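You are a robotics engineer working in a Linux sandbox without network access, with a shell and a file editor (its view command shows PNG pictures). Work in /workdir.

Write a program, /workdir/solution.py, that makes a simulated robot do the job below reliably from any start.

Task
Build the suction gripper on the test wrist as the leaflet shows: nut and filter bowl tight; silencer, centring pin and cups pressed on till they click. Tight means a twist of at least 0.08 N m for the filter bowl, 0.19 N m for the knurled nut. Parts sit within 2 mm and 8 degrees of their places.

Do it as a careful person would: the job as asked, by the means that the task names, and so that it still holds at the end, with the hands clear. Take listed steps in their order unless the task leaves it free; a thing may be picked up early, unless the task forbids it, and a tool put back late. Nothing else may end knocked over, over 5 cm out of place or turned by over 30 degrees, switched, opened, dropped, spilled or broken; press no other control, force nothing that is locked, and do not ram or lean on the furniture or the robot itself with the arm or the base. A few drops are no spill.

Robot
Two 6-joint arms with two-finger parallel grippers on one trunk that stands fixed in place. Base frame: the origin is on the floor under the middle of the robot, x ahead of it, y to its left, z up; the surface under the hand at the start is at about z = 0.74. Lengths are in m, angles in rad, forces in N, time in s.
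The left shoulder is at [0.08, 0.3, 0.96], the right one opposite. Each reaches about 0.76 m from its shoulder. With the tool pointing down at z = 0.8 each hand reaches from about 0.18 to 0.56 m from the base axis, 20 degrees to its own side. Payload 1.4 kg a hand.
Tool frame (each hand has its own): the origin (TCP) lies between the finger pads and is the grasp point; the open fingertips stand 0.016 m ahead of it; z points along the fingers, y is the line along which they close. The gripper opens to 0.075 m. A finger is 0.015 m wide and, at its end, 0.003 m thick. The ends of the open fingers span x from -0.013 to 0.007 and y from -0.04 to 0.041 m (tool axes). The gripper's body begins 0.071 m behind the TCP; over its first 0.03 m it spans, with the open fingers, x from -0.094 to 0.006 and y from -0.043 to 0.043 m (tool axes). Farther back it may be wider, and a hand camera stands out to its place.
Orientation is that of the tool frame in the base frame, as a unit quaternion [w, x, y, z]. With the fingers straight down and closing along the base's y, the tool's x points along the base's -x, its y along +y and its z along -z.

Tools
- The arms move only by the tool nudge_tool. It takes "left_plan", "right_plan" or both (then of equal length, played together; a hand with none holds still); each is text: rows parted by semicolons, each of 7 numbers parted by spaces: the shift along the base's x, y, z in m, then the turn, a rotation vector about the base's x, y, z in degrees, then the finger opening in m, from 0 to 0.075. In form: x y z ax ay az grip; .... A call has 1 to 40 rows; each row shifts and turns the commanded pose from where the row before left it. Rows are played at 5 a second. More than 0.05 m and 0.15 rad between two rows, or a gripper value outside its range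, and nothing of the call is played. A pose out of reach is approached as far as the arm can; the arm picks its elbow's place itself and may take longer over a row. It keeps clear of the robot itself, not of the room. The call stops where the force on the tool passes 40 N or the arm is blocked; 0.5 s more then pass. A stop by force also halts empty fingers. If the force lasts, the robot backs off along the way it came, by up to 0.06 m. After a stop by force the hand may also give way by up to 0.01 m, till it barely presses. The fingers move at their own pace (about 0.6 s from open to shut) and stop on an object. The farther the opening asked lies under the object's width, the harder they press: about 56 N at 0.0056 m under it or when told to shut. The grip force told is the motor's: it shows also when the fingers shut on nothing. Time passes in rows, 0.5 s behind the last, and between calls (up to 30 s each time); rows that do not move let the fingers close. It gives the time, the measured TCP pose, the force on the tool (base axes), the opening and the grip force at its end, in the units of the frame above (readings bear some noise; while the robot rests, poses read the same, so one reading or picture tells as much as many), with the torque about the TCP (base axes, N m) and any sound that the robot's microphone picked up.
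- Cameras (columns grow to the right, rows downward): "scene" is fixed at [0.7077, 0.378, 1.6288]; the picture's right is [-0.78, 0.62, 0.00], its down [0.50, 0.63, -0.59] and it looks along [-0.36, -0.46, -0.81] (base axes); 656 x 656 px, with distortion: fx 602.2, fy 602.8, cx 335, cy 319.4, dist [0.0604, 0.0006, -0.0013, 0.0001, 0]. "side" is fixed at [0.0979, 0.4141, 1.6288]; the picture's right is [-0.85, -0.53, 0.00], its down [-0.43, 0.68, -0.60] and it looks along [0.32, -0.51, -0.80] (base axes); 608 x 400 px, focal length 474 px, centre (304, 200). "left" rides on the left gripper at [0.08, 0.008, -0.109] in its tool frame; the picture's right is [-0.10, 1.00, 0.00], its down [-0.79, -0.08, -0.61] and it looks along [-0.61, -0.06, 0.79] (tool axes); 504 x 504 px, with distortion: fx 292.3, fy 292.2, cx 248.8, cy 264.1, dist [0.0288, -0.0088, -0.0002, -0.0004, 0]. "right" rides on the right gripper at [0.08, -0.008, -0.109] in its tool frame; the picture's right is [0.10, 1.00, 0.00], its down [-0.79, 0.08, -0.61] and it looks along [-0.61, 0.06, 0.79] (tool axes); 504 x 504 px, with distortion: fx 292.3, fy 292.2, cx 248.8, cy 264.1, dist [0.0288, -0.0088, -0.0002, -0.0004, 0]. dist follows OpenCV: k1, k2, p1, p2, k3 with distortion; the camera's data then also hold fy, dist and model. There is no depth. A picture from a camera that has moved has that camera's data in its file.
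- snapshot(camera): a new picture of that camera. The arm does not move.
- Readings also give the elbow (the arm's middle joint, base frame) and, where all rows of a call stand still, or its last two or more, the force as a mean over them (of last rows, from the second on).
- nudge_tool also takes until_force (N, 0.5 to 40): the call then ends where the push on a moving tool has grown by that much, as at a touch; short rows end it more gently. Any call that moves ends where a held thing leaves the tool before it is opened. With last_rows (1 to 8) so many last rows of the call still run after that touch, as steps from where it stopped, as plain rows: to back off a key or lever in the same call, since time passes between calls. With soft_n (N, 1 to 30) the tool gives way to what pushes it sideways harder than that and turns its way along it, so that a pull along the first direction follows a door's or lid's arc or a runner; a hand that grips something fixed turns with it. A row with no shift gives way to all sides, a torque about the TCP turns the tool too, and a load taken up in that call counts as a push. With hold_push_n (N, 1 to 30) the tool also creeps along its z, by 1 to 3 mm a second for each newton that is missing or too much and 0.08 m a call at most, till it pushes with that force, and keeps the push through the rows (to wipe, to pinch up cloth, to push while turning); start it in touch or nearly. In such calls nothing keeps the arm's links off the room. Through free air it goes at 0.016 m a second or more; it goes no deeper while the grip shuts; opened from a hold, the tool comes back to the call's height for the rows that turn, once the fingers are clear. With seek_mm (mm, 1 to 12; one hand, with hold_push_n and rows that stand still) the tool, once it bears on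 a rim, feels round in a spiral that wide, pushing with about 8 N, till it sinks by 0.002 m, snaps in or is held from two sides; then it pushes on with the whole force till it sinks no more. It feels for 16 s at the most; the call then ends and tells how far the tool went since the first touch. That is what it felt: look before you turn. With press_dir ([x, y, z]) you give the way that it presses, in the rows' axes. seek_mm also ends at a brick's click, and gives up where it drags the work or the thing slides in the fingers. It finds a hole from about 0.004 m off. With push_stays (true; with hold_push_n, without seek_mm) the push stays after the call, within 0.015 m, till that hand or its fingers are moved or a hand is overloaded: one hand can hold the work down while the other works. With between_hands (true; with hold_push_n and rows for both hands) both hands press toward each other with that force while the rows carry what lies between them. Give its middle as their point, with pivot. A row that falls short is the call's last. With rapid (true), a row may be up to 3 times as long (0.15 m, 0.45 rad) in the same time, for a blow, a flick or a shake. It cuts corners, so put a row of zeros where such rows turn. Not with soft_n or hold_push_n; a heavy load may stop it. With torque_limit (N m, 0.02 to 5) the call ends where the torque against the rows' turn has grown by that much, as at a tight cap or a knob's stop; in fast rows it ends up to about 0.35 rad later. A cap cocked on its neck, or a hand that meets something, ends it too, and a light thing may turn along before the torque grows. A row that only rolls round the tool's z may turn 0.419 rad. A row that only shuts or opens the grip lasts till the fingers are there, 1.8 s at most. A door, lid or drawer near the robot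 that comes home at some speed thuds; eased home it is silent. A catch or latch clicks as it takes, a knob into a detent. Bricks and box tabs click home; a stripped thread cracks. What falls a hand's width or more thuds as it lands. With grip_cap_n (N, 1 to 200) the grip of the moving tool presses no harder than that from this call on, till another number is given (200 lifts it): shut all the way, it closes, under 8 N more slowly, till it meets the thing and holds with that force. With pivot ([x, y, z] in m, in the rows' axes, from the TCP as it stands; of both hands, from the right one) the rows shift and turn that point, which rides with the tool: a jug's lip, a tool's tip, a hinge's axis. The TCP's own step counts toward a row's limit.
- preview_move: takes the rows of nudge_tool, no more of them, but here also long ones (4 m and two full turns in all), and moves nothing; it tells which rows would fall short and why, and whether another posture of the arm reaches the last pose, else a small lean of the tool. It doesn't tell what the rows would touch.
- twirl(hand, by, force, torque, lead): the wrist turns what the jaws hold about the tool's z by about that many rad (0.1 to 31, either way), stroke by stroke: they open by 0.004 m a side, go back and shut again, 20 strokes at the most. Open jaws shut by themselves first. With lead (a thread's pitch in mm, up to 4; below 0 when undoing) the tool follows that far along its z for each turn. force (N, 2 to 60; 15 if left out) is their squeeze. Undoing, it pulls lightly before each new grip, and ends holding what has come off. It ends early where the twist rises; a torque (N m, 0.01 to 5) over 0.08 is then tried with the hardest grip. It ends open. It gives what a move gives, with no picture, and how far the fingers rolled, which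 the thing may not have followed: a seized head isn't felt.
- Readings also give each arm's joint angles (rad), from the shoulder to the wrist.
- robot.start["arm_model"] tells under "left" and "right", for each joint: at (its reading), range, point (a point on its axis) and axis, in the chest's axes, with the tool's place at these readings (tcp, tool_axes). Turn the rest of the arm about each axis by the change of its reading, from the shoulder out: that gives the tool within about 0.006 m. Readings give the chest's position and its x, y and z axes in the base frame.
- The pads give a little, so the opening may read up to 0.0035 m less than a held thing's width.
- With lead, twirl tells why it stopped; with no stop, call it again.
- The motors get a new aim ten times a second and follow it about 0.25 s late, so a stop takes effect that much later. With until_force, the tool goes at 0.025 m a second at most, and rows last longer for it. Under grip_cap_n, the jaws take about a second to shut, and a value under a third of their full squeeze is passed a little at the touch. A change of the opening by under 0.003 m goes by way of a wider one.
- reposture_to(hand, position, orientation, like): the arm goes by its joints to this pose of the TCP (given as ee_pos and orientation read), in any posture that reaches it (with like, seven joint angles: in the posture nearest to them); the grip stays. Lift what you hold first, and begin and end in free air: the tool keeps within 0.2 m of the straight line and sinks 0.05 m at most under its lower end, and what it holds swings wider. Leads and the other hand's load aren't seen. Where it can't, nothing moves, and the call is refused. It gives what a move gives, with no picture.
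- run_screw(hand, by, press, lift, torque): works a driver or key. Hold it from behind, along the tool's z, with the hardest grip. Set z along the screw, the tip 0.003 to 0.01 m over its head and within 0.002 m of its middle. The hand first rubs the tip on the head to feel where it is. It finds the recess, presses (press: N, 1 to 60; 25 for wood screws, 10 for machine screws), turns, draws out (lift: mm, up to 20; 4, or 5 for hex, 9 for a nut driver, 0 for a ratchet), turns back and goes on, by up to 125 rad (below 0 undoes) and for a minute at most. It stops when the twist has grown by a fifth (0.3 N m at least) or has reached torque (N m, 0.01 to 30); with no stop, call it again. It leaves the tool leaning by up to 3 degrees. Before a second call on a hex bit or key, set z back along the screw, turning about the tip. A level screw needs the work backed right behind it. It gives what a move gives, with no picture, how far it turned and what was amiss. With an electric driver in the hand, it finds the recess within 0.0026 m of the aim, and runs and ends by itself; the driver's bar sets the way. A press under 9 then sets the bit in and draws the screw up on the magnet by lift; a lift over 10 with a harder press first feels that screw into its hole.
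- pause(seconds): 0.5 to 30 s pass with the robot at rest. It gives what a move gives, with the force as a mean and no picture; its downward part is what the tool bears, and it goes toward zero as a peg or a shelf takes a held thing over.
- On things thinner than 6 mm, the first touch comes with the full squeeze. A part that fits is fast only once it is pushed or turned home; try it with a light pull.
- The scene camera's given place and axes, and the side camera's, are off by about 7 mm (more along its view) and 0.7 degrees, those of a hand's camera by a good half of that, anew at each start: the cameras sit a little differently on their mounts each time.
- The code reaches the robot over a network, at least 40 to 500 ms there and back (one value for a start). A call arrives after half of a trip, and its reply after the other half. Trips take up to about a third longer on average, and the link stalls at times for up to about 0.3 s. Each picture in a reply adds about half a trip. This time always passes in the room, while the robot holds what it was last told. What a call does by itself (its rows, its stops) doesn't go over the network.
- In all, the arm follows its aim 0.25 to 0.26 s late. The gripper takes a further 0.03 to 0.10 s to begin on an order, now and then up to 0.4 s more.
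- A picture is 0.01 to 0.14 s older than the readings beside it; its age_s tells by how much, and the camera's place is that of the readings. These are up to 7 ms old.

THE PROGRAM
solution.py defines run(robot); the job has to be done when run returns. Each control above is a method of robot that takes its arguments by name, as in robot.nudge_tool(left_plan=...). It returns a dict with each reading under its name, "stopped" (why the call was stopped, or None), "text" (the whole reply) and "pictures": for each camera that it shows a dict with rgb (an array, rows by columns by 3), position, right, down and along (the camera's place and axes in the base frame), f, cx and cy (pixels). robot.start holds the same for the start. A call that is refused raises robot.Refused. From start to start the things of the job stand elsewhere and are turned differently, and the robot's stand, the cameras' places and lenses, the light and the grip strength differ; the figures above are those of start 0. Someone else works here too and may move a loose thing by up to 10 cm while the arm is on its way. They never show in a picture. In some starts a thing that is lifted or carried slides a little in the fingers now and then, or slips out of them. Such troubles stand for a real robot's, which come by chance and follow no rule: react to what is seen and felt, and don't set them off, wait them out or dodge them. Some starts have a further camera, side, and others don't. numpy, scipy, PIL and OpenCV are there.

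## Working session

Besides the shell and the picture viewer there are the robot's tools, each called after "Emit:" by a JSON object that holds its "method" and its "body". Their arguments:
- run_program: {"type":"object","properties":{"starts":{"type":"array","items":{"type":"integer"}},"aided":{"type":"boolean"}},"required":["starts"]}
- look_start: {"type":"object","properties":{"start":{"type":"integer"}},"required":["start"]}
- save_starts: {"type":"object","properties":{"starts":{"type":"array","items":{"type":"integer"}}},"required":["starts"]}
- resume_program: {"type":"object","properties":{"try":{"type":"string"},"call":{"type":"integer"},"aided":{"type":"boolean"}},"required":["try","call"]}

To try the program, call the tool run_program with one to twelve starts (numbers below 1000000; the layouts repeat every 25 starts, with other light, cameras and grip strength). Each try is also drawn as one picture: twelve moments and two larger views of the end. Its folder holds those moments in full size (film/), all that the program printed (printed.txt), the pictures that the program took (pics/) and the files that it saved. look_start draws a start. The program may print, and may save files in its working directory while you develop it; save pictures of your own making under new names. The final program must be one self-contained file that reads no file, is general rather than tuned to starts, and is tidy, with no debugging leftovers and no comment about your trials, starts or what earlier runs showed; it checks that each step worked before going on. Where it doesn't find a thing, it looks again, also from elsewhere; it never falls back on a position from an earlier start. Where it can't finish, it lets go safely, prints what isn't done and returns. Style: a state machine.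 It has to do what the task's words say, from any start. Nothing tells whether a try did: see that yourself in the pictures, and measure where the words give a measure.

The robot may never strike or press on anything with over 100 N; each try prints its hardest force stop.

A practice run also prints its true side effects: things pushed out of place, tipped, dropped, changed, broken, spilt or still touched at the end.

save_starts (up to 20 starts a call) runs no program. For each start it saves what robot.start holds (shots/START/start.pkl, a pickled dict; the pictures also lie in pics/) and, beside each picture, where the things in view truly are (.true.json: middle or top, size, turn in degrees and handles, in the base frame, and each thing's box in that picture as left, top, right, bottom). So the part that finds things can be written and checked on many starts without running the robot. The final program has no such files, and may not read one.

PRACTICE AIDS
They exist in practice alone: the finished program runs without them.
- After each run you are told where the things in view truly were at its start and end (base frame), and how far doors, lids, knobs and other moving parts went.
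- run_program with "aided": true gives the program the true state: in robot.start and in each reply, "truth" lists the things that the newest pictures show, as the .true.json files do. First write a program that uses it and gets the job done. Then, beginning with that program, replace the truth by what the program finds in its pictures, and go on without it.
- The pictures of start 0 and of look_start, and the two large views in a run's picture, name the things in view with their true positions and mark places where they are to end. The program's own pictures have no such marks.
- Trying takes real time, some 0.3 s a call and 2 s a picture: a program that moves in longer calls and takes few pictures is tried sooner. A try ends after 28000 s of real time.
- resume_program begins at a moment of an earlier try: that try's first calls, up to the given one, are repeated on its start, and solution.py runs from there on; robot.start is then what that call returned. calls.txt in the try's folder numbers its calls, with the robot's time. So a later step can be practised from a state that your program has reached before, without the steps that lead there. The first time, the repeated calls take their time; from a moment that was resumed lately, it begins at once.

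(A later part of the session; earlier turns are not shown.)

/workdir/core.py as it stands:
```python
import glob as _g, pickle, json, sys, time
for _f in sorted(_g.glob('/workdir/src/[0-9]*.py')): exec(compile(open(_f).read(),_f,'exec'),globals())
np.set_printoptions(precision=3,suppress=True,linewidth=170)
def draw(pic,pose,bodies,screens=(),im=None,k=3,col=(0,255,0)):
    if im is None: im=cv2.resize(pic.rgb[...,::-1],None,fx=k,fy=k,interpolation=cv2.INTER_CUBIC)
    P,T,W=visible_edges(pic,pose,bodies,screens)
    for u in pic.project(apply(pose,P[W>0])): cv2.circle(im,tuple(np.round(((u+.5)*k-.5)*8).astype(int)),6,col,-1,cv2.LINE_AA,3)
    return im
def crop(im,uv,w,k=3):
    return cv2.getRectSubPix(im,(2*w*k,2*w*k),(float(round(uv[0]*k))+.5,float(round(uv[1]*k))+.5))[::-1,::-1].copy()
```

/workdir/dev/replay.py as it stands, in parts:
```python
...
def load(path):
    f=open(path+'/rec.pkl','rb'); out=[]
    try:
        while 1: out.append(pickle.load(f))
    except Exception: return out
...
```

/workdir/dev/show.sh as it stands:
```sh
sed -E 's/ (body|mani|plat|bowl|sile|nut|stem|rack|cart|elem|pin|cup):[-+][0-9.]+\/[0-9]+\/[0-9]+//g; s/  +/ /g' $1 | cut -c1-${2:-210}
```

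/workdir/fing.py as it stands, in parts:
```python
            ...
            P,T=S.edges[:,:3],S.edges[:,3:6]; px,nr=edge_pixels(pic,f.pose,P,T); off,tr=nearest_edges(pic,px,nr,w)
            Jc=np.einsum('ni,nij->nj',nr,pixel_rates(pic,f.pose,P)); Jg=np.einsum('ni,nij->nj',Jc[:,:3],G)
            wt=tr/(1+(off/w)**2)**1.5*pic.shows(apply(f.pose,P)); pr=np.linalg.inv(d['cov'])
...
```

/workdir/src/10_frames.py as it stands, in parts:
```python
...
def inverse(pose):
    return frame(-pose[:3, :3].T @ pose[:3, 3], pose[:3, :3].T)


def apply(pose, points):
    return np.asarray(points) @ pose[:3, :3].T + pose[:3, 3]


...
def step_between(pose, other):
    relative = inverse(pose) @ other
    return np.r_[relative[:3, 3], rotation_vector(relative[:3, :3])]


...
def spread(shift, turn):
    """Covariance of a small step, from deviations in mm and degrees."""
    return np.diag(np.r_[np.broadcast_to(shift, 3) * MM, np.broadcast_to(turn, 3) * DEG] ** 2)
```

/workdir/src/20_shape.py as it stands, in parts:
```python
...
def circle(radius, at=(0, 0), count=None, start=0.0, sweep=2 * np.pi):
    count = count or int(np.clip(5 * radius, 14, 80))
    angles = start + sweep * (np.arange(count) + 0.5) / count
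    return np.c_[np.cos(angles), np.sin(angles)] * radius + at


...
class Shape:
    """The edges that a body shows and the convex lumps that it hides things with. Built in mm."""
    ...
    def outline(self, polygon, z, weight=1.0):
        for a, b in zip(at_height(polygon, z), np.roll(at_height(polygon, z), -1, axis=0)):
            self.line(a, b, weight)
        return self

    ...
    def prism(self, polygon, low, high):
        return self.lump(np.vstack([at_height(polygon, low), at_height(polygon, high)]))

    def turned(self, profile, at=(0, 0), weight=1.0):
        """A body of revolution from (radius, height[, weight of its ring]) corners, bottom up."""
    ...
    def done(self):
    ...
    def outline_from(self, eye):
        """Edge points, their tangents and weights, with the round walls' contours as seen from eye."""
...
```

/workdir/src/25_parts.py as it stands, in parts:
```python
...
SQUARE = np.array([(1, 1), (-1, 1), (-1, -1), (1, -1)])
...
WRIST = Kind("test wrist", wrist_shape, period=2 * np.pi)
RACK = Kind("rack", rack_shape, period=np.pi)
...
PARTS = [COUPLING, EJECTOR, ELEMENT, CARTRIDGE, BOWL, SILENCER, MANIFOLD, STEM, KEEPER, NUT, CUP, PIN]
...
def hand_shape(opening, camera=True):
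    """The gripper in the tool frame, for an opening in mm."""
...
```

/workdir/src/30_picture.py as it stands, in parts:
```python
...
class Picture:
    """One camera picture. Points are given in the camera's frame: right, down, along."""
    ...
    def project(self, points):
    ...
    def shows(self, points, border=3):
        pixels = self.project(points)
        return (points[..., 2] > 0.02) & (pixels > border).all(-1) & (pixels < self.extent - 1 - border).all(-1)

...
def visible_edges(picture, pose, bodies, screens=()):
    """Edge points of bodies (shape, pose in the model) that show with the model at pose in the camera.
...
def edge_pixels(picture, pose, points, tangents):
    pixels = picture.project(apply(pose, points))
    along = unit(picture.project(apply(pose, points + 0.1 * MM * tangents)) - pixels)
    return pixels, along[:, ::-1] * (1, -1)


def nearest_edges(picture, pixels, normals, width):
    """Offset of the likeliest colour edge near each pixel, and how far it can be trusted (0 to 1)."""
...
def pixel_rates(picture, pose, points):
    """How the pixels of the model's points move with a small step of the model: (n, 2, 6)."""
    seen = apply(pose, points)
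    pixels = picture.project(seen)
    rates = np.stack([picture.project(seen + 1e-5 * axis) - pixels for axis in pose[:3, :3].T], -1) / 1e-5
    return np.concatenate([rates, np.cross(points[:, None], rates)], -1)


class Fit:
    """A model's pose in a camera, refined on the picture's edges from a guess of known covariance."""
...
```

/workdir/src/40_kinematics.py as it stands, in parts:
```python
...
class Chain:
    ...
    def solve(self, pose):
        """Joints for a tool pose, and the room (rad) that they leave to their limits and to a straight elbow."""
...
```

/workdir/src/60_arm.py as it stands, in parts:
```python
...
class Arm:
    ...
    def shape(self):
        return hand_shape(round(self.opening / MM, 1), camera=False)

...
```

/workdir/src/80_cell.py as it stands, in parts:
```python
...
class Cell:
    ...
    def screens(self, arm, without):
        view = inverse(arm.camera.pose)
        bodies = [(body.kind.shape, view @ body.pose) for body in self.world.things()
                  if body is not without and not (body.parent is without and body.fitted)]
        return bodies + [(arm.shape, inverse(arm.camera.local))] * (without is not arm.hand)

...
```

View /workdir/v/a.png

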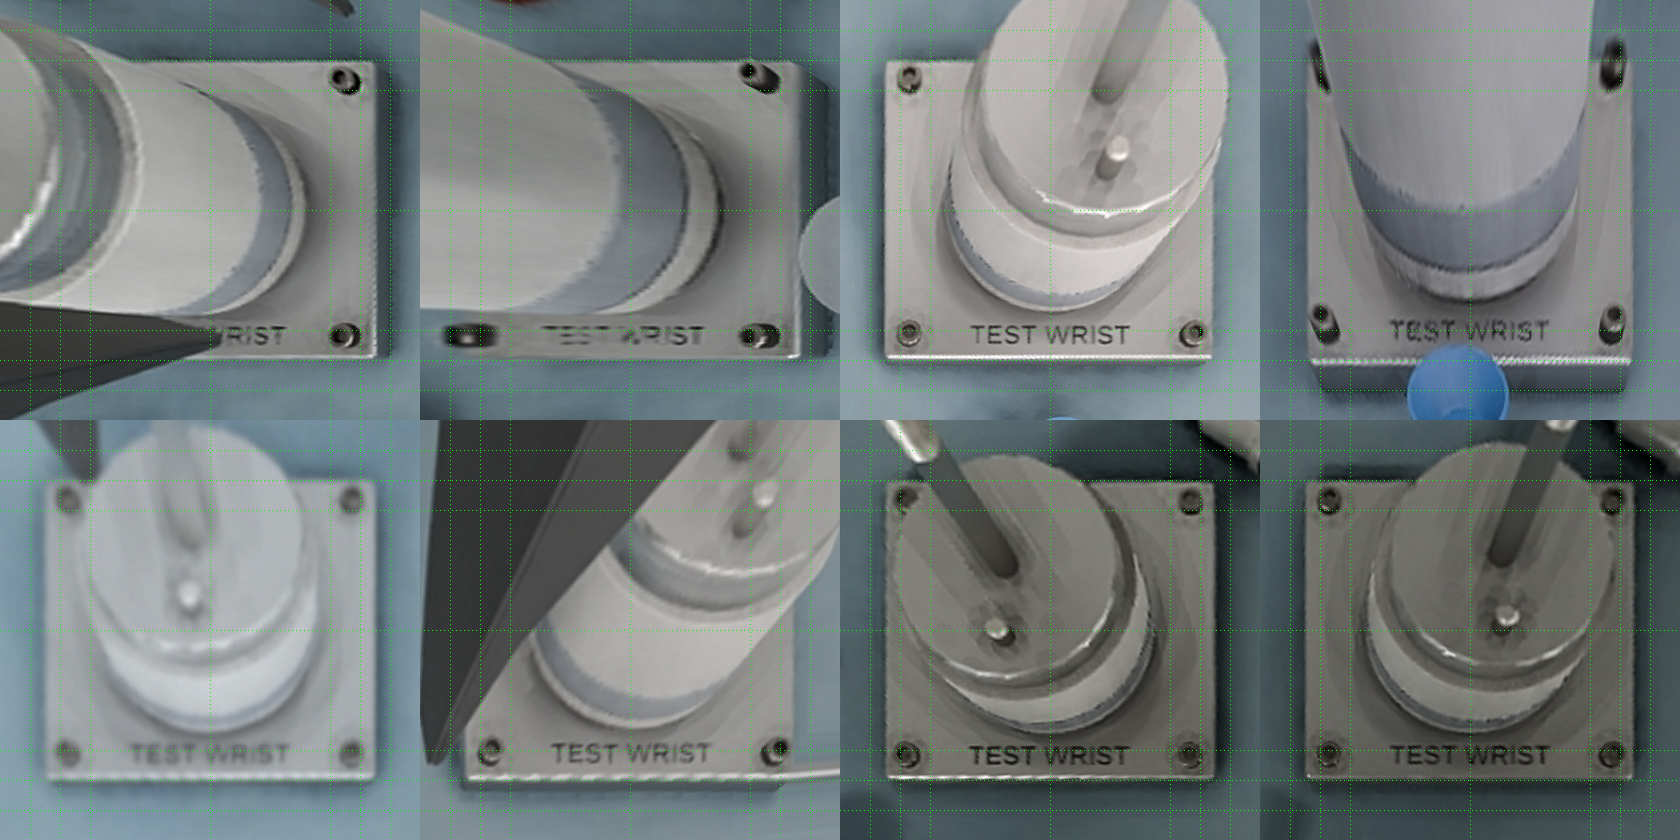

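```bash
cd /workdir && sh dev/show.sh runs/012_start7/log.txt | grep -v "^left_\|^right_\|^chest" | grep -v "wris:" | cut -c1-150| tail -32; python - <<'EOF'
import sys; sys.path.insert(0,'/workdir/dev')
import cv2,numpy as np,replay,pickle
c=replay.load('runs/012_start22'); a=c[57][2]['pictures']['left']['rgb']
data,w,D=pickle.load(open('ba2.pkl','rb'))
ims=[a[0:420,110:390]]+[d['l']['pic']['rgb'][40:460,110:390] for d in data if d['l']['tag']=='wrist' and d['s'] in(12,13)][:12:4]
cv2.imwrite('v/a.png',cv2.resize(np.hstack(ims)[...,::-1],None,fx=1.7,fy=1.7,interpolation=cv2.INTER_CUBIC))
EOF
```

```text
8 9.2 trim [-1.29 -0.97 -2.1 -0.11 -0.01 -0.55] lag [ 1. 2. -13. 16. -4. 9.] F [-2.4, -1.1, -1.1] T [0.06, -0.05, -0.03] op 0.07 0.1 
9 10.2 trim [-1.49 -1.32 -0.98 -0.41 0.22 -0.08] lag [ 1. -3. 15. -19. -4. -13.] F [1.5, 1.3, 0.2] T [-0.01, 0.08, 0.04] op 0.07 0.1 
12 13.1 shut [-1.83 3.33 -1.11 0.08 -0.13 -0.55] lag [ 2. -2. 12. 7. -2. 8.] F [1.6, 1.3, 0.1] T [-0.01, 0.04, -0.05] op 0.0547 50.4 
12 13.1 offcentre 2.2528626427200935
13 14.5 lifted lag [ -3. -27. -14. 11. -17. 4.] F [-0.3, -0.5, -3.6] T [0.08, -0.06, -0.03] op 0.0547 51.0 
14 14.5 inhand [ 4.97 -1.43 -0.38 -0.2 0.28 -0.64]
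16 20.5 rel [ 4.88 -1.19 159.84 -0.51 -0.31 -1.11]
19 23.6 rel [ -1.52 -1.33 147.36 -0.24 0.51 0.41]
20 26.3 push 0 0 lag [ -6. -24. 22. -28. -12. -9.] F [6.1, 2.5, 0.9] T [0.0, 0.06, 0.07] op 0.0547 51.2 
21 26.3 rel [ 3.64 1.16 143.16 0.6 -0.82 0.02]
25 31.1 rel [ 1.08 0.48 143.54 -0.25 0.39 0.2 ]
26 33.3 push 0 1.2 lag [ -7. -16. 39. -42. -9. -7.] F [7.1, 2.6, 4.3] T [-0.03, 0.16, 0.05] op 0.0547 50.5 
27 33.3 rel [ 1.71 0.73 142.88 0.36 -0.67 -0.13]
31 38.0 rel [ 4.47 -2.2 152.15 0.09 -0.06 -0.14]
32 40.8 push 1.2 0 lag [ -9. -7. 39. -44. -10. -6.] F [6.4, 1.8, 4.8] T [-0.06, 0.12, 0.06] op 0.0547 51.2 
33 40.8 rel [ 4.19 -2.57 144.21 0.38 -0.76 -0.33]
37 45.2 rel [ 0.94 -3.52 145.02 -0.13 0.38 -0.14]
38 47.6 push 0 -2.4 lag [ -6. -2. 33. -46. -11. -5.] F [5.2, 2.5, 6.4] T [-0.08, 0.13, 0.04] op 0.0547 51.5 
39 47.6 rel [ 1.17 -3.06 144.38 0.37 -0.47 -0.11]
43 52.7 rel [ -2.74 -1.44 148.34 -0.36 0.4 -0.02]
44 55.5 push -2.4 0 lag [ -1. 3. 33. -44. 17. -1.] F [6.0, 1.3, 6.0] T [-0.05, 0.09, 0.02] op 0.0547 51.1 
45 55.5 rel [ -3.18 -1.37 144.34 0.12 -0.25 -0.25]
49 61.4 rel [ -3.4 -2.58 144.55 -0.29 0.85 0.08]
50 64.0 push 0 0 lag [ -3. 29. 39. -53. -12. 0.] F [3.7, 1.2, 9.9] T [-0.06, 0.11, 0.03] op 0.0547 50.9 
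51 64.0 rel [ -3.01 -2.1 143.95 0.02 0.55 -0.34]
55 69.2 rel [ 4.89 0.23 150.25 -0.11 -0.24 -0.31]
56 88.4 0.07, 0.0]
right joints allow a turn about the tool's z of: [2.793, -1.222]
the right tool went since the first touch: [-0.0023, -0.0018, 0.0004]
56 88.4 seek lag [ 13. 110. -254. 211. 29. 24.] F [-8.2, -5.8, 9.8] T [-0.16, 0.07, 0.0] op 0.0547 51.1 
57 88.4 rel [ 3.41 -0.25 144.12 1.99 -4.83 -0.85]
58 90.6 up [ 0.26 0.15 2.77 0.25 -0.37 -0.07] lag [ 9. -21. -29. 19. -7. 7.] F [-8.0, -4.4, 3.3] T [-0.1, 0.05, -0.04] op 0.0547 51.0 
```

View /workdir/v/a.png

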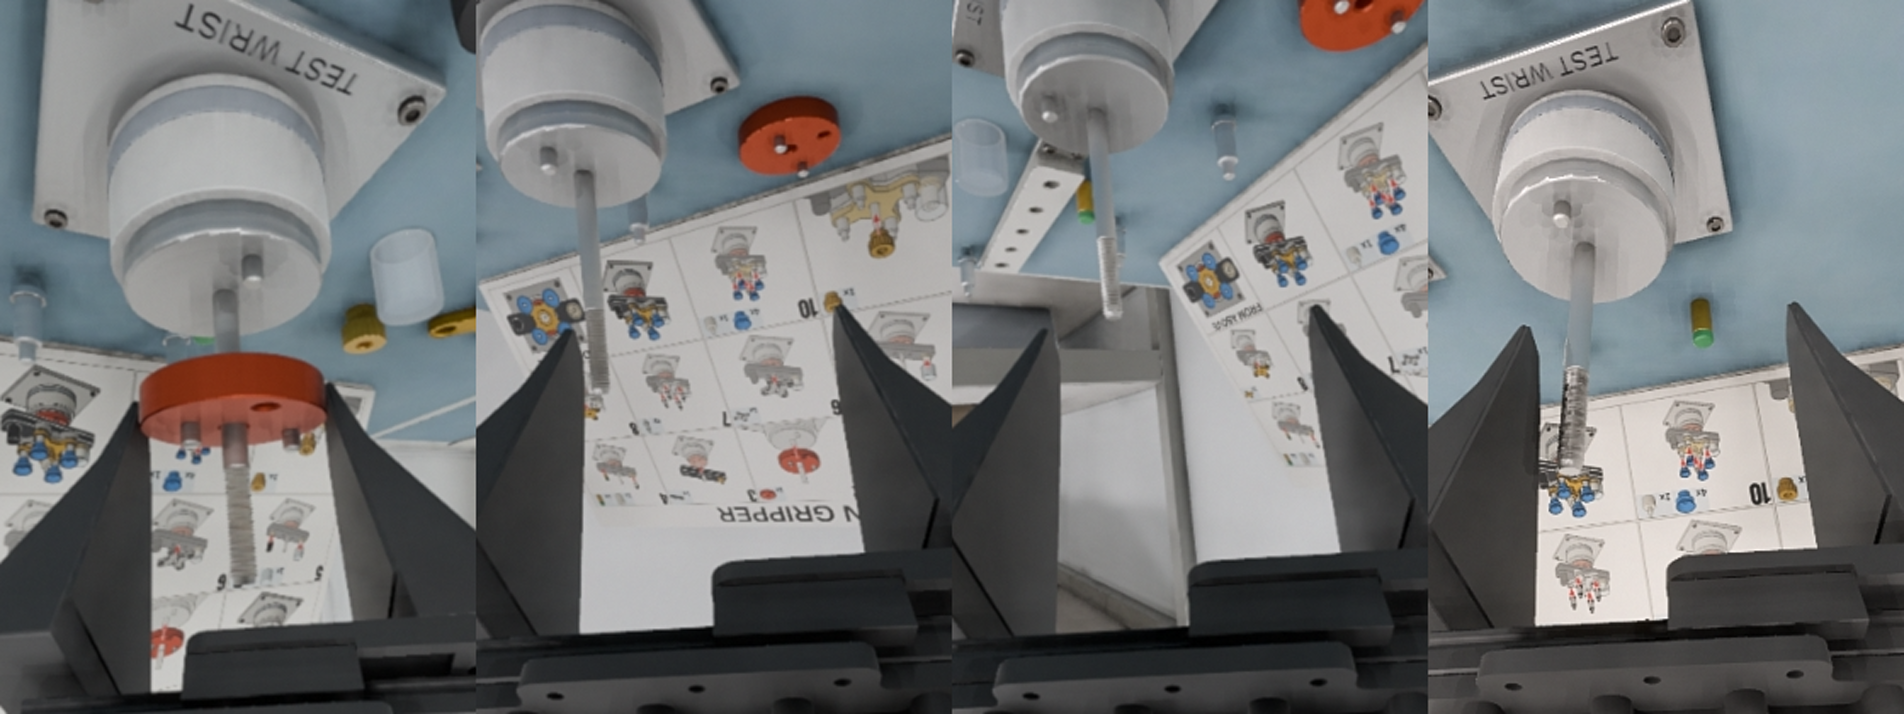

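```bash
cd /workdir && cat > dev/shapefit.py <<'EOF'
import sys; sys.path.insert(0,'/workdir'); sys.path.insert(0,'/workdir/dev')
from core import *
def refine(build,p0,samples,widths=(2,1.5,1,1,.7,.7),fixed=(),sigma=1.0):
    """samples: dicts pic, guess, cov, screens[, others]"""
    p=dict(p0); keys=[k for k in p if k not in fixed]
    for w in widths:
        S=build(**p).done(); dS=[]
        for k in keys:
            for e in (1e-3,-1e-3):
                s2=build(**{**p,k:p[k]+e}).done()
                if s2.edges.shape==S.edges.shape and s2.walls.shape==S.walls.shape: dS.append((e,s2)); break
        H=np.eye(len(keys))/sigma**2; b=np.array([p0[k]-p[k] for k in keys])/sigma**2; sup=[]; hit=np.zeros(len(S.edges)); tot=hit.copy()
        for d in samples:
            pic=d['pic']; B=[(S,np.eye(4))]+d.get('others',[])
            f=Fit(pic,B,d['guess'],d['cov'],d['screens'],d.get('pose'),(1.5*w,w,w)); d['pose']=f.pose; sup.append(f.support); d['sup']=f.support
            P,T,W=visible_edges(pic,f.pose,B,d['screens']); eye=inverse(f.pose)[:3,3]; P0=S.outline_from(eye)[0]
            G=np.zeros((len(P),3,len(keys))); G[:len(P0)]=np.stack([(s2.outline_from(eye)[0]-P0)/e for e,s2 in dS],-1)
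            k=W>0; P,T,W,G=P[k],T[k],W[k],G[k]
            if len(P)<25: continue
            px,nr=edge_pixels(pic,f.pose,P,T); off,tr=nearest_edges(pic,px,nr,w)
            Jc=np.einsum('ni,nij->nj',nr,pixel_rates(pic,f.pose,P)); Jg=np.einsum('ni,nij->nj',Jc[:,:3],G)
            wt=W*tr/(1+(off/(.9*w))**2)**1.5; pr=np.linalg.inv(d['cov'])
            Hi=np.linalg.inv(Jc.T@(wt[:,None]*Jc)+pr); bc=Jc.T@(wt*off)+pr@step_between(f.pose,d['guess']); Hcg=Jc.T@(wt[:,None]*Jg)
            H+=Jg.T@(wt[:,None]*Jg)-Hcg.T@Hi@Hcg; b+=Jg.T@(wt*off)-Hcg.T@Hi@bc
        x=np.linalg.solve(H,b)*1.3
        for k,v in zip(keys,x): p[k]+=v
        print(w,np.percentile(sup,[10,50,90]).round(2),round(np.abs(x).max(),2),flush=True)
    print({k:round(float(v),2) for k,v in p.items()})
    return p
def sheet(build,p,samples,name='v/a.png',n=8,size=440):
    S=build(**p).done(); ims=[]
    for d in samples[:n]:
        pic=d['pic']; B=[(S,np.eye(4))]+d.get('others',[]); u=pic.project(apply(d['pose'],S.corners)); u=np.clip(u,0,503); c=(u.min(0)+u.max(0))/2; w=np.ptp(u,axis=0).max()/2+6; k=size/2/w
        im=cv2.warpAffine(pic.rgb[...,::-1],np.array([[k,0,size/2-k*c[0]],[0,k,size/2-k*c[1]]]),(size,size),flags=cv2.INTER_CUBIC)
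        P,T,W=visible_edges(pic,d['pose'],B,d['screens'])
        for v in (pic.project(apply(d['pose'],P[W>0]))-c)*k+size/2: cv2.circle(im,tuple(np.round(v*8).astype(int)),4,(0,255,0),-1,cv2.LINE_AA,3)
        ims.append(im[::-1,::-1])
    ims+=[ims[0]*0]*(-len(ims)%4)
    cv2.imwrite(name,np.vstack([np.hstack(ims[i:i+4]) for i in range(0,len(ims),4)]))
def ba_samples(name,near=.3,cov=spread(1.2,.3)):
    import geomodel
    data,worlds,D=pickle.load(open('/workdir/ba2.pkl','rb')); kinds={k.name.replace('test ',''):k for k in PARTS+[WRIST,RACK]}; out=[]
    for d in data:
        if d['s'] in (23,) or d['sup']<.8*np.median([x['sup'] for x in data if x['s']==d['s'] and x['l']['h']==d['l']['h']]): continue
        pic=None
        for b in worlds[d['s']]:
            g=d['pose']@b[1]
            if b[0]==name and np.linalg.norm(apply(g,kinds[name].shape.middle))<near:
                pic=pic or Picture(d['l']['pic'])
                if pic.shows(apply(g,kinds[name].shape.corners)).mean()>.6:
                    out.append(dict(pic=pic,guess=g,cov=cov,screens=[(hand_shape(75,False),p) for _,p in d['scr']]+[(kinds[o[0]].shape,d['pose']@o[1]) for o in worlds[d['s']] if o is not b]))
    return out
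EOF
cat > dev/s1.py <<'EOF'
from shapefit import *
def build(px,py,pt,sx,sy,sr,sh,r0,z0,r1,z1,z2,r2,z3,rf,zf,sd,zt,st,tr,tz,dr,dz):
    s=Shape().outline(SQUARE*(px,py),pt).outline(SQUARE*(px,py),1.2,.5).prism(SQUARE*(px,py),0,pt)
    for c in SQUARE*(sx,sy): s.turned([(sr,pt,0),(sr,sh)],c)
    s.turned([(r0,pt),(r0,z0,0),(r1,z0),(r1,z1),(r1,z2),(r2,z3),(rf,z3,0),(rf,zf)])
    return s.turned([(sd,zf),(sd,zt),(sd,st,0),(tr,tz)]).turned([(dr,zf),(dr,dz)],(0,-20))
p=dict(px=54.6,py=49.6,pt=8,sx=47,sy=42,sr=4.1,sh=11.7,r0=33,z0=14.3,r1=35,z1=22.4,z2=44,r2=33.5,z3=46,rf=31.4,zf=55,sd=3.92,zt=112,st=141.5,tr=2.5,tz=144,dr=2.9,dz=63)
S=ba_samples('wrist',.26); print(len(S))
p=refine(build,p,S); S.sort(key=lambda d:np.linalg.norm(d['guess'][:3,3])); sheet(build,p,S[::3],size=470)
EOF
time python dev/s1.py
```

```text
33
2 [0.6  0.66 0.76] 1.52
1.5 [0.58 0.65 0.74] 0.53
1 [0.52 0.59 0.7 ] 0.31
1 [0.54 0.61 0.71] 0.21
0.7 [0.46 0.53 0.63] 0.11
0.7 [0.46 0.53 0.63] 0.1
{'px': 54.97, 'py': 49.83, 'pt': 6.88, 'sx': 46.94, 'sy': 41.85, 'sr': 3.87, 'sh': 10.2, 'r0': 33.04, 'z0': 13.96, 'r1': 35.12, 'z1': 22.17, 'z2': 45.74, 'r2': 34.97, 'z3': 45.64, 'rf': 31.36, 'zf': 54.33, 'sd': 3.93, 'zt': 111.77, 'st': 141.9, 'tr': 3.13, 'tz': 144.73, 'dr': 2.83, 'dz': 61.97}
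real	0m39.369s
user	0m30.955s
sys	0m0.729s
```

View /workdir/v/a.png

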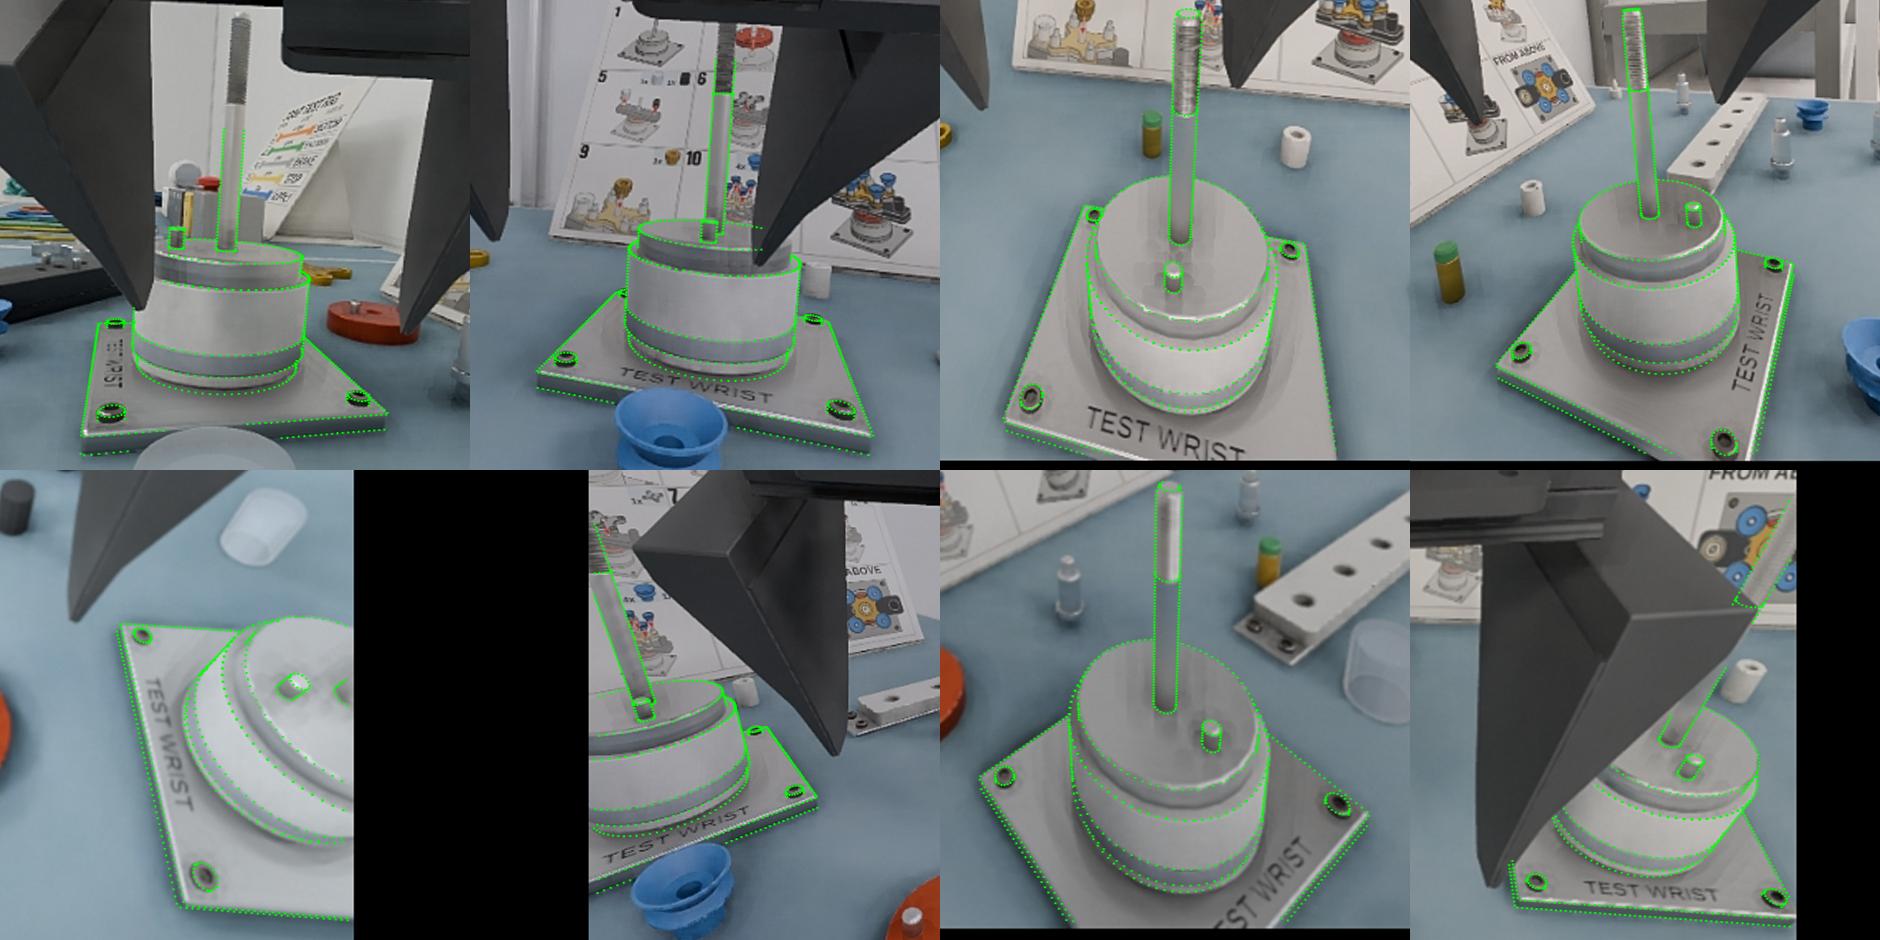

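```bash
cd /workdir && wc -l src/* dev/* *.py && cat src/00_head.py src/10_frames.py src/20_shape.py
```

```text
    12 src/00_head.py
    75 src/10_frames.py
   118 src/20_shape.py
   114 src/25_parts.py
   173 src/30_picture.py
    81 src/40_kinematics.py
   151 src/50_world.py
   139 src/60_arm.py
   156 src/70_plan.py
    61 src/80_cell.py
    42 dev/aid.py
    10 dev/c1.py
    48 dev/e1.py
    45 dev/e2.py
    20 dev/lags.py
    43 dev/mock.py
    22 dev/rec.py
    18 dev/replay.py
     5 dev/rp.py
     9 dev/s1.py
    52 dev/shapefit.py
     1 dev/show.sh
    17 dev/top.py
    17 dev/wy.py
    28 ba0.py
    83 ba1.py
     5 build.py
     4 build_dev.py
    48 cal0.py
    10 core.py
    43 fing.py
    28 geo.py
    72 geomodel.py
    15 show_ba.py
  1201 solution.py
    12 survey.py
    18 t1.py
    24 util.py
    45 x_views.py
    56 xlib.py
  3121 total
import functools
import itertools

import cv2
import numpy as np
from scipy.linalg import block_diag
from scipy.spatial import ConvexHull
from scipy.spatial.transform import Rotation

PIXEL_ORIGIN = 0.5
FAINT_EDGE = 0.05
EDGE_NOISE = 1.0
# ---------------------------------------------------------------- frames

MM = 0.001
DEG = np.pi / 180
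UP = np.array([0.0, 0.0, 1.0])
TABLE = 0.74


def unit(v):
    return v / np.maximum(np.linalg.norm(v, axis=-1, keepdims=True), 1e-12)


def wrap(angle, period=2 * np.pi):
    return (angle + period / 2) % period - period / 2


def rotation(vector):
    return cv2.Rodrigues(np.array(vector, float))[0]


def rotation_vector(matrix):
    return Rotation.from_matrix(matrix).as_rotvec()


def frame(position=(0, 0, 0), axes=None, yaw=0.0):
    pose = np.eye(4)
    pose[:3, :3] = rotation(UP * yaw) if axes is None else axes
    pose[:3, 3] = position
    return pose


def inverse(pose):
    return frame(-pose[:3, :3].T @ pose[:3, 3], pose[:3, :3].T)


def apply(pose, points):
    return np.asarray(points) @ pose[:3, :3].T + pose[:3, 3]


def shifted(pose, shift):
    return frame(pose[:3, 3] + shift, pose[:3, :3])


def nudged(pose, step):
    """The pose after a small shift and turn, both in its own axes."""
    return pose @ frame(step[:3], rotation(step[3:]))


def step_between(pose, other):
    relative = inverse(pose) @ other
    return np.r_[relative[:3, 3], rotation_vector(relative[:3, :3])]


def skew(v):
    return np.array([[0, -v[2], v[1]], [v[2], 0, -v[0]], [-v[1], v[0], 0]])


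def adjoint(pose):
    """Takes a small step in the pose's own axes to the same step in the outer frame."""
    axes = pose[:3, :3]
    return np.block([[axes, skew(pose[:3, 3]) @ axes], [np.zeros((3, 3)), axes]])


def yaw_of(pose):
    return np.arctan2(pose[1, 0] - pose[0, 1], pose[0, 0] + pose[1, 1])


def lean_of(pose):
    return np.arccos(np.clip(pose[2, 2], -1, 1))


def spread(shift, turn):
    """Covariance of a small step, from deviations in mm and degrees."""
    return np.diag(np.r_[np.broadcast_to(shift, 3) * MM, np.broadcast_to(turn, 3) * DEG] ** 2)

# ---------------------------------------------------------------- solid models

FACES = 20


def circle(radius, at=(0, 0), count=None, start=0.0, sweep=2 * np.pi):
    count = count or int(np.clip(5 * radius, 14, 80))
    angles = start + sweep * (np.arange(count) + 0.5) / count
    return np.c_[np.cos(angles), np.sin(angles)] * radius + at


def rounded_box(half_x, half_y, radius):
    corners = [(1, 1), (-1, 1), (-1, -1), (1, -1)]
    angles = np.linspace(0, np.pi / 2, 4)
    return np.vstack([np.c_[np.cos(angles + k * np.pi / 2), np.sin(angles + k * np.pi / 2)] * radius
                      + (sx * (half_x - radius), sy * (half_y - radius))
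                      for k, (sx, sy) in enumerate(corners)])


def at_height(points, z):
    return np.c_[points, np.full(len(points), float(z))]


class Shape:
    """The edges that a body shows and the convex lumps that it hides things with. Built in mm."""

    def __init__(self):
        self.edges, self.walls, self.lumps, self.corners = [], [], [], []

    def edge(self, points, tangents, weight=1.0):
        self.edges.append(np.c_[points * MM, unit(tangents), np.full(len(points), weight)])
        return self

    def line(self, a, b, weight=1.0, pitch=2.0):
        a, b = np.array(a, float), np.array(b, float)
        count = max(1, int(round(np.linalg.norm(b - a) / pitch)))
        along = (np.arange(count)[:, None] + 0.5) / count
        return self.edge(a + along * (b - a), np.tile(b - a, (count, 1)), weight)

    def ring(self, radius, z, at=(0, 0), weight=1.0):
        points = circle(radius, at)
        return self.edge(at_height(points, z), np.cross(UP, at_height(points - at, 0)), weight)

    def outline(self, polygon, z, weight=1.0):
        for a, b in zip(at_height(polygon, z), np.roll(at_height(polygon, z), -1, axis=0)):
            self.line(a, b, weight)
        return self

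    def lump(self, points):
        planes = ConvexHull(points).equations
        planes = planes[np.unique(planes.round(3) + 0.0, axis=0, return_index=True)[1]]
        self.lumps.append(np.resize(planes * (1, 1, 1, MM), (FACES, 4)))
        self.corners.append(np.asarray(points) * MM)
        return self

    def prism(self, polygon, low, high):
        return self.lump(np.vstack([at_height(polygon, low), at_height(polygon, high)]))

    def turned(self, profile, at=(0, 0), weight=1.0):
        """A body of revolution from (radius, height[, weight of its ring]) corners, bottom up."""
        for corner in profile:
            if corner[2:] != (0,):
                self.ring(corner[0], corner[1], at, weight * (corner[2:] or (1,))[0])
        for (r0, z0, *_), (r1, z1, *_) in zip(profile, profile[1:]):
            if z1 - z0 > 0.2:
                count = max(1, int(round((z1 - z0) / 1.3)))
                along = (np.arange(count) + 0.5) / count
                self.walls += [(at[0] * MM, at[1] * MM, (r0 + s * (r1 - r0)) * MM, (z0 + s * (z1 - z0)) * MM,
                                (r1 - r0) / (z1 - z0), weight) for s in along]
                self.lump(np.vstack([at_height(circle(r0, at, 16), z0), at_height(circle(r1, at, 16), z1)]))
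        return self

    def done(self):
        self.edges = np.vstack(self.edges) if self.edges else np.zeros((0, 7))
        self.walls = np.array(self.walls).reshape(-1, 6)
        self.lumps = np.array(self.lumps)
        self.corners = np.vstack(self.corners)
        self.middle = (self.corners.min(0) + self.corners.max(0)) / 2
        self.size = np.linalg.norm(self.corners - self.middle, axis=1).max()
        self.height = self.corners[:, 2].max()
        self.radius = np.linalg.norm(self.corners[:, :2], axis=1).max()
        sides = [self.walls[::3, [0, 1, 3]] + self.walls[::3, 2:3] * (x, y, 0) for x, y in circle(1, count=6)]
        self.skin = np.vstack([self.edges[::3, :3]] + sides)
        return self

    def outline_from(self, eye):
        """Edge points, their tangents and weights, with the round walls' contours as seen from eye."""
        centre, radius, z, slope, weight = self.walls[:, :2], *self.walls[:, 2:].T
        toward = eye[:2] - centre
        cosine = (radius + slope * (eye[2] - z)) / np.maximum(np.linalg.norm(toward, axis=1), 1e-9)
        rows = [self.edges]
        for side in (-1, 1):
            angle = np.arctan2(toward[:, 1], toward[:, 0]) + side * np.arccos(np.clip(cosine, -1, 1))
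            out = np.c_[np.cos(angle), np.sin(angle)]
            rows.append(np.c_[centre + out * radius[:, None], z, unit(np.c_[out * slope[:, None], np.ones(len(z))]),
                              weight * (np.abs(cosine) < 0.98)])
        rows = np.vstack(rows)
        return rows[:, :3], rows[:, 3:6], rows[:, 6]

    def hides(self, eye, points, margin):
        """Which points the body, grown by margin, hides from eye."""
        hidden = np.zeros(len(points), bool)
        rays = points - eye
        along = np.clip(rays @ (self.middle - eye) / (rays ** 2).sum(1), 0, 1)
        near = np.linalg.norm(eye + along[:, None] * rays - self.middle, axis=1) < self.size + max(margin, 0)
        if near.any():
            start = (self.lumps[..., :3] @ eye + self.lumps[..., 3] - margin)[..., None]
            rate = self.lumps[..., :3] @ rays[near].T
            crossing = -start / np.where(np.abs(rate) < 1e-12, 1e-12, rate)
            enter = np.where(rate <= -1e-12, crossing, 0).max(1)
            leave = np.where(rate > -1e-12, crossing, 1).min(1)
            hidden[near] = (enter < leave).any(0)
        return hidden

    def distance(self, points):
        """About how far the points lie outside the body."""
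        return (self.lumps[..., :3] @ points.T + self.lumps[..., 3:]).max(1).min(0)
```

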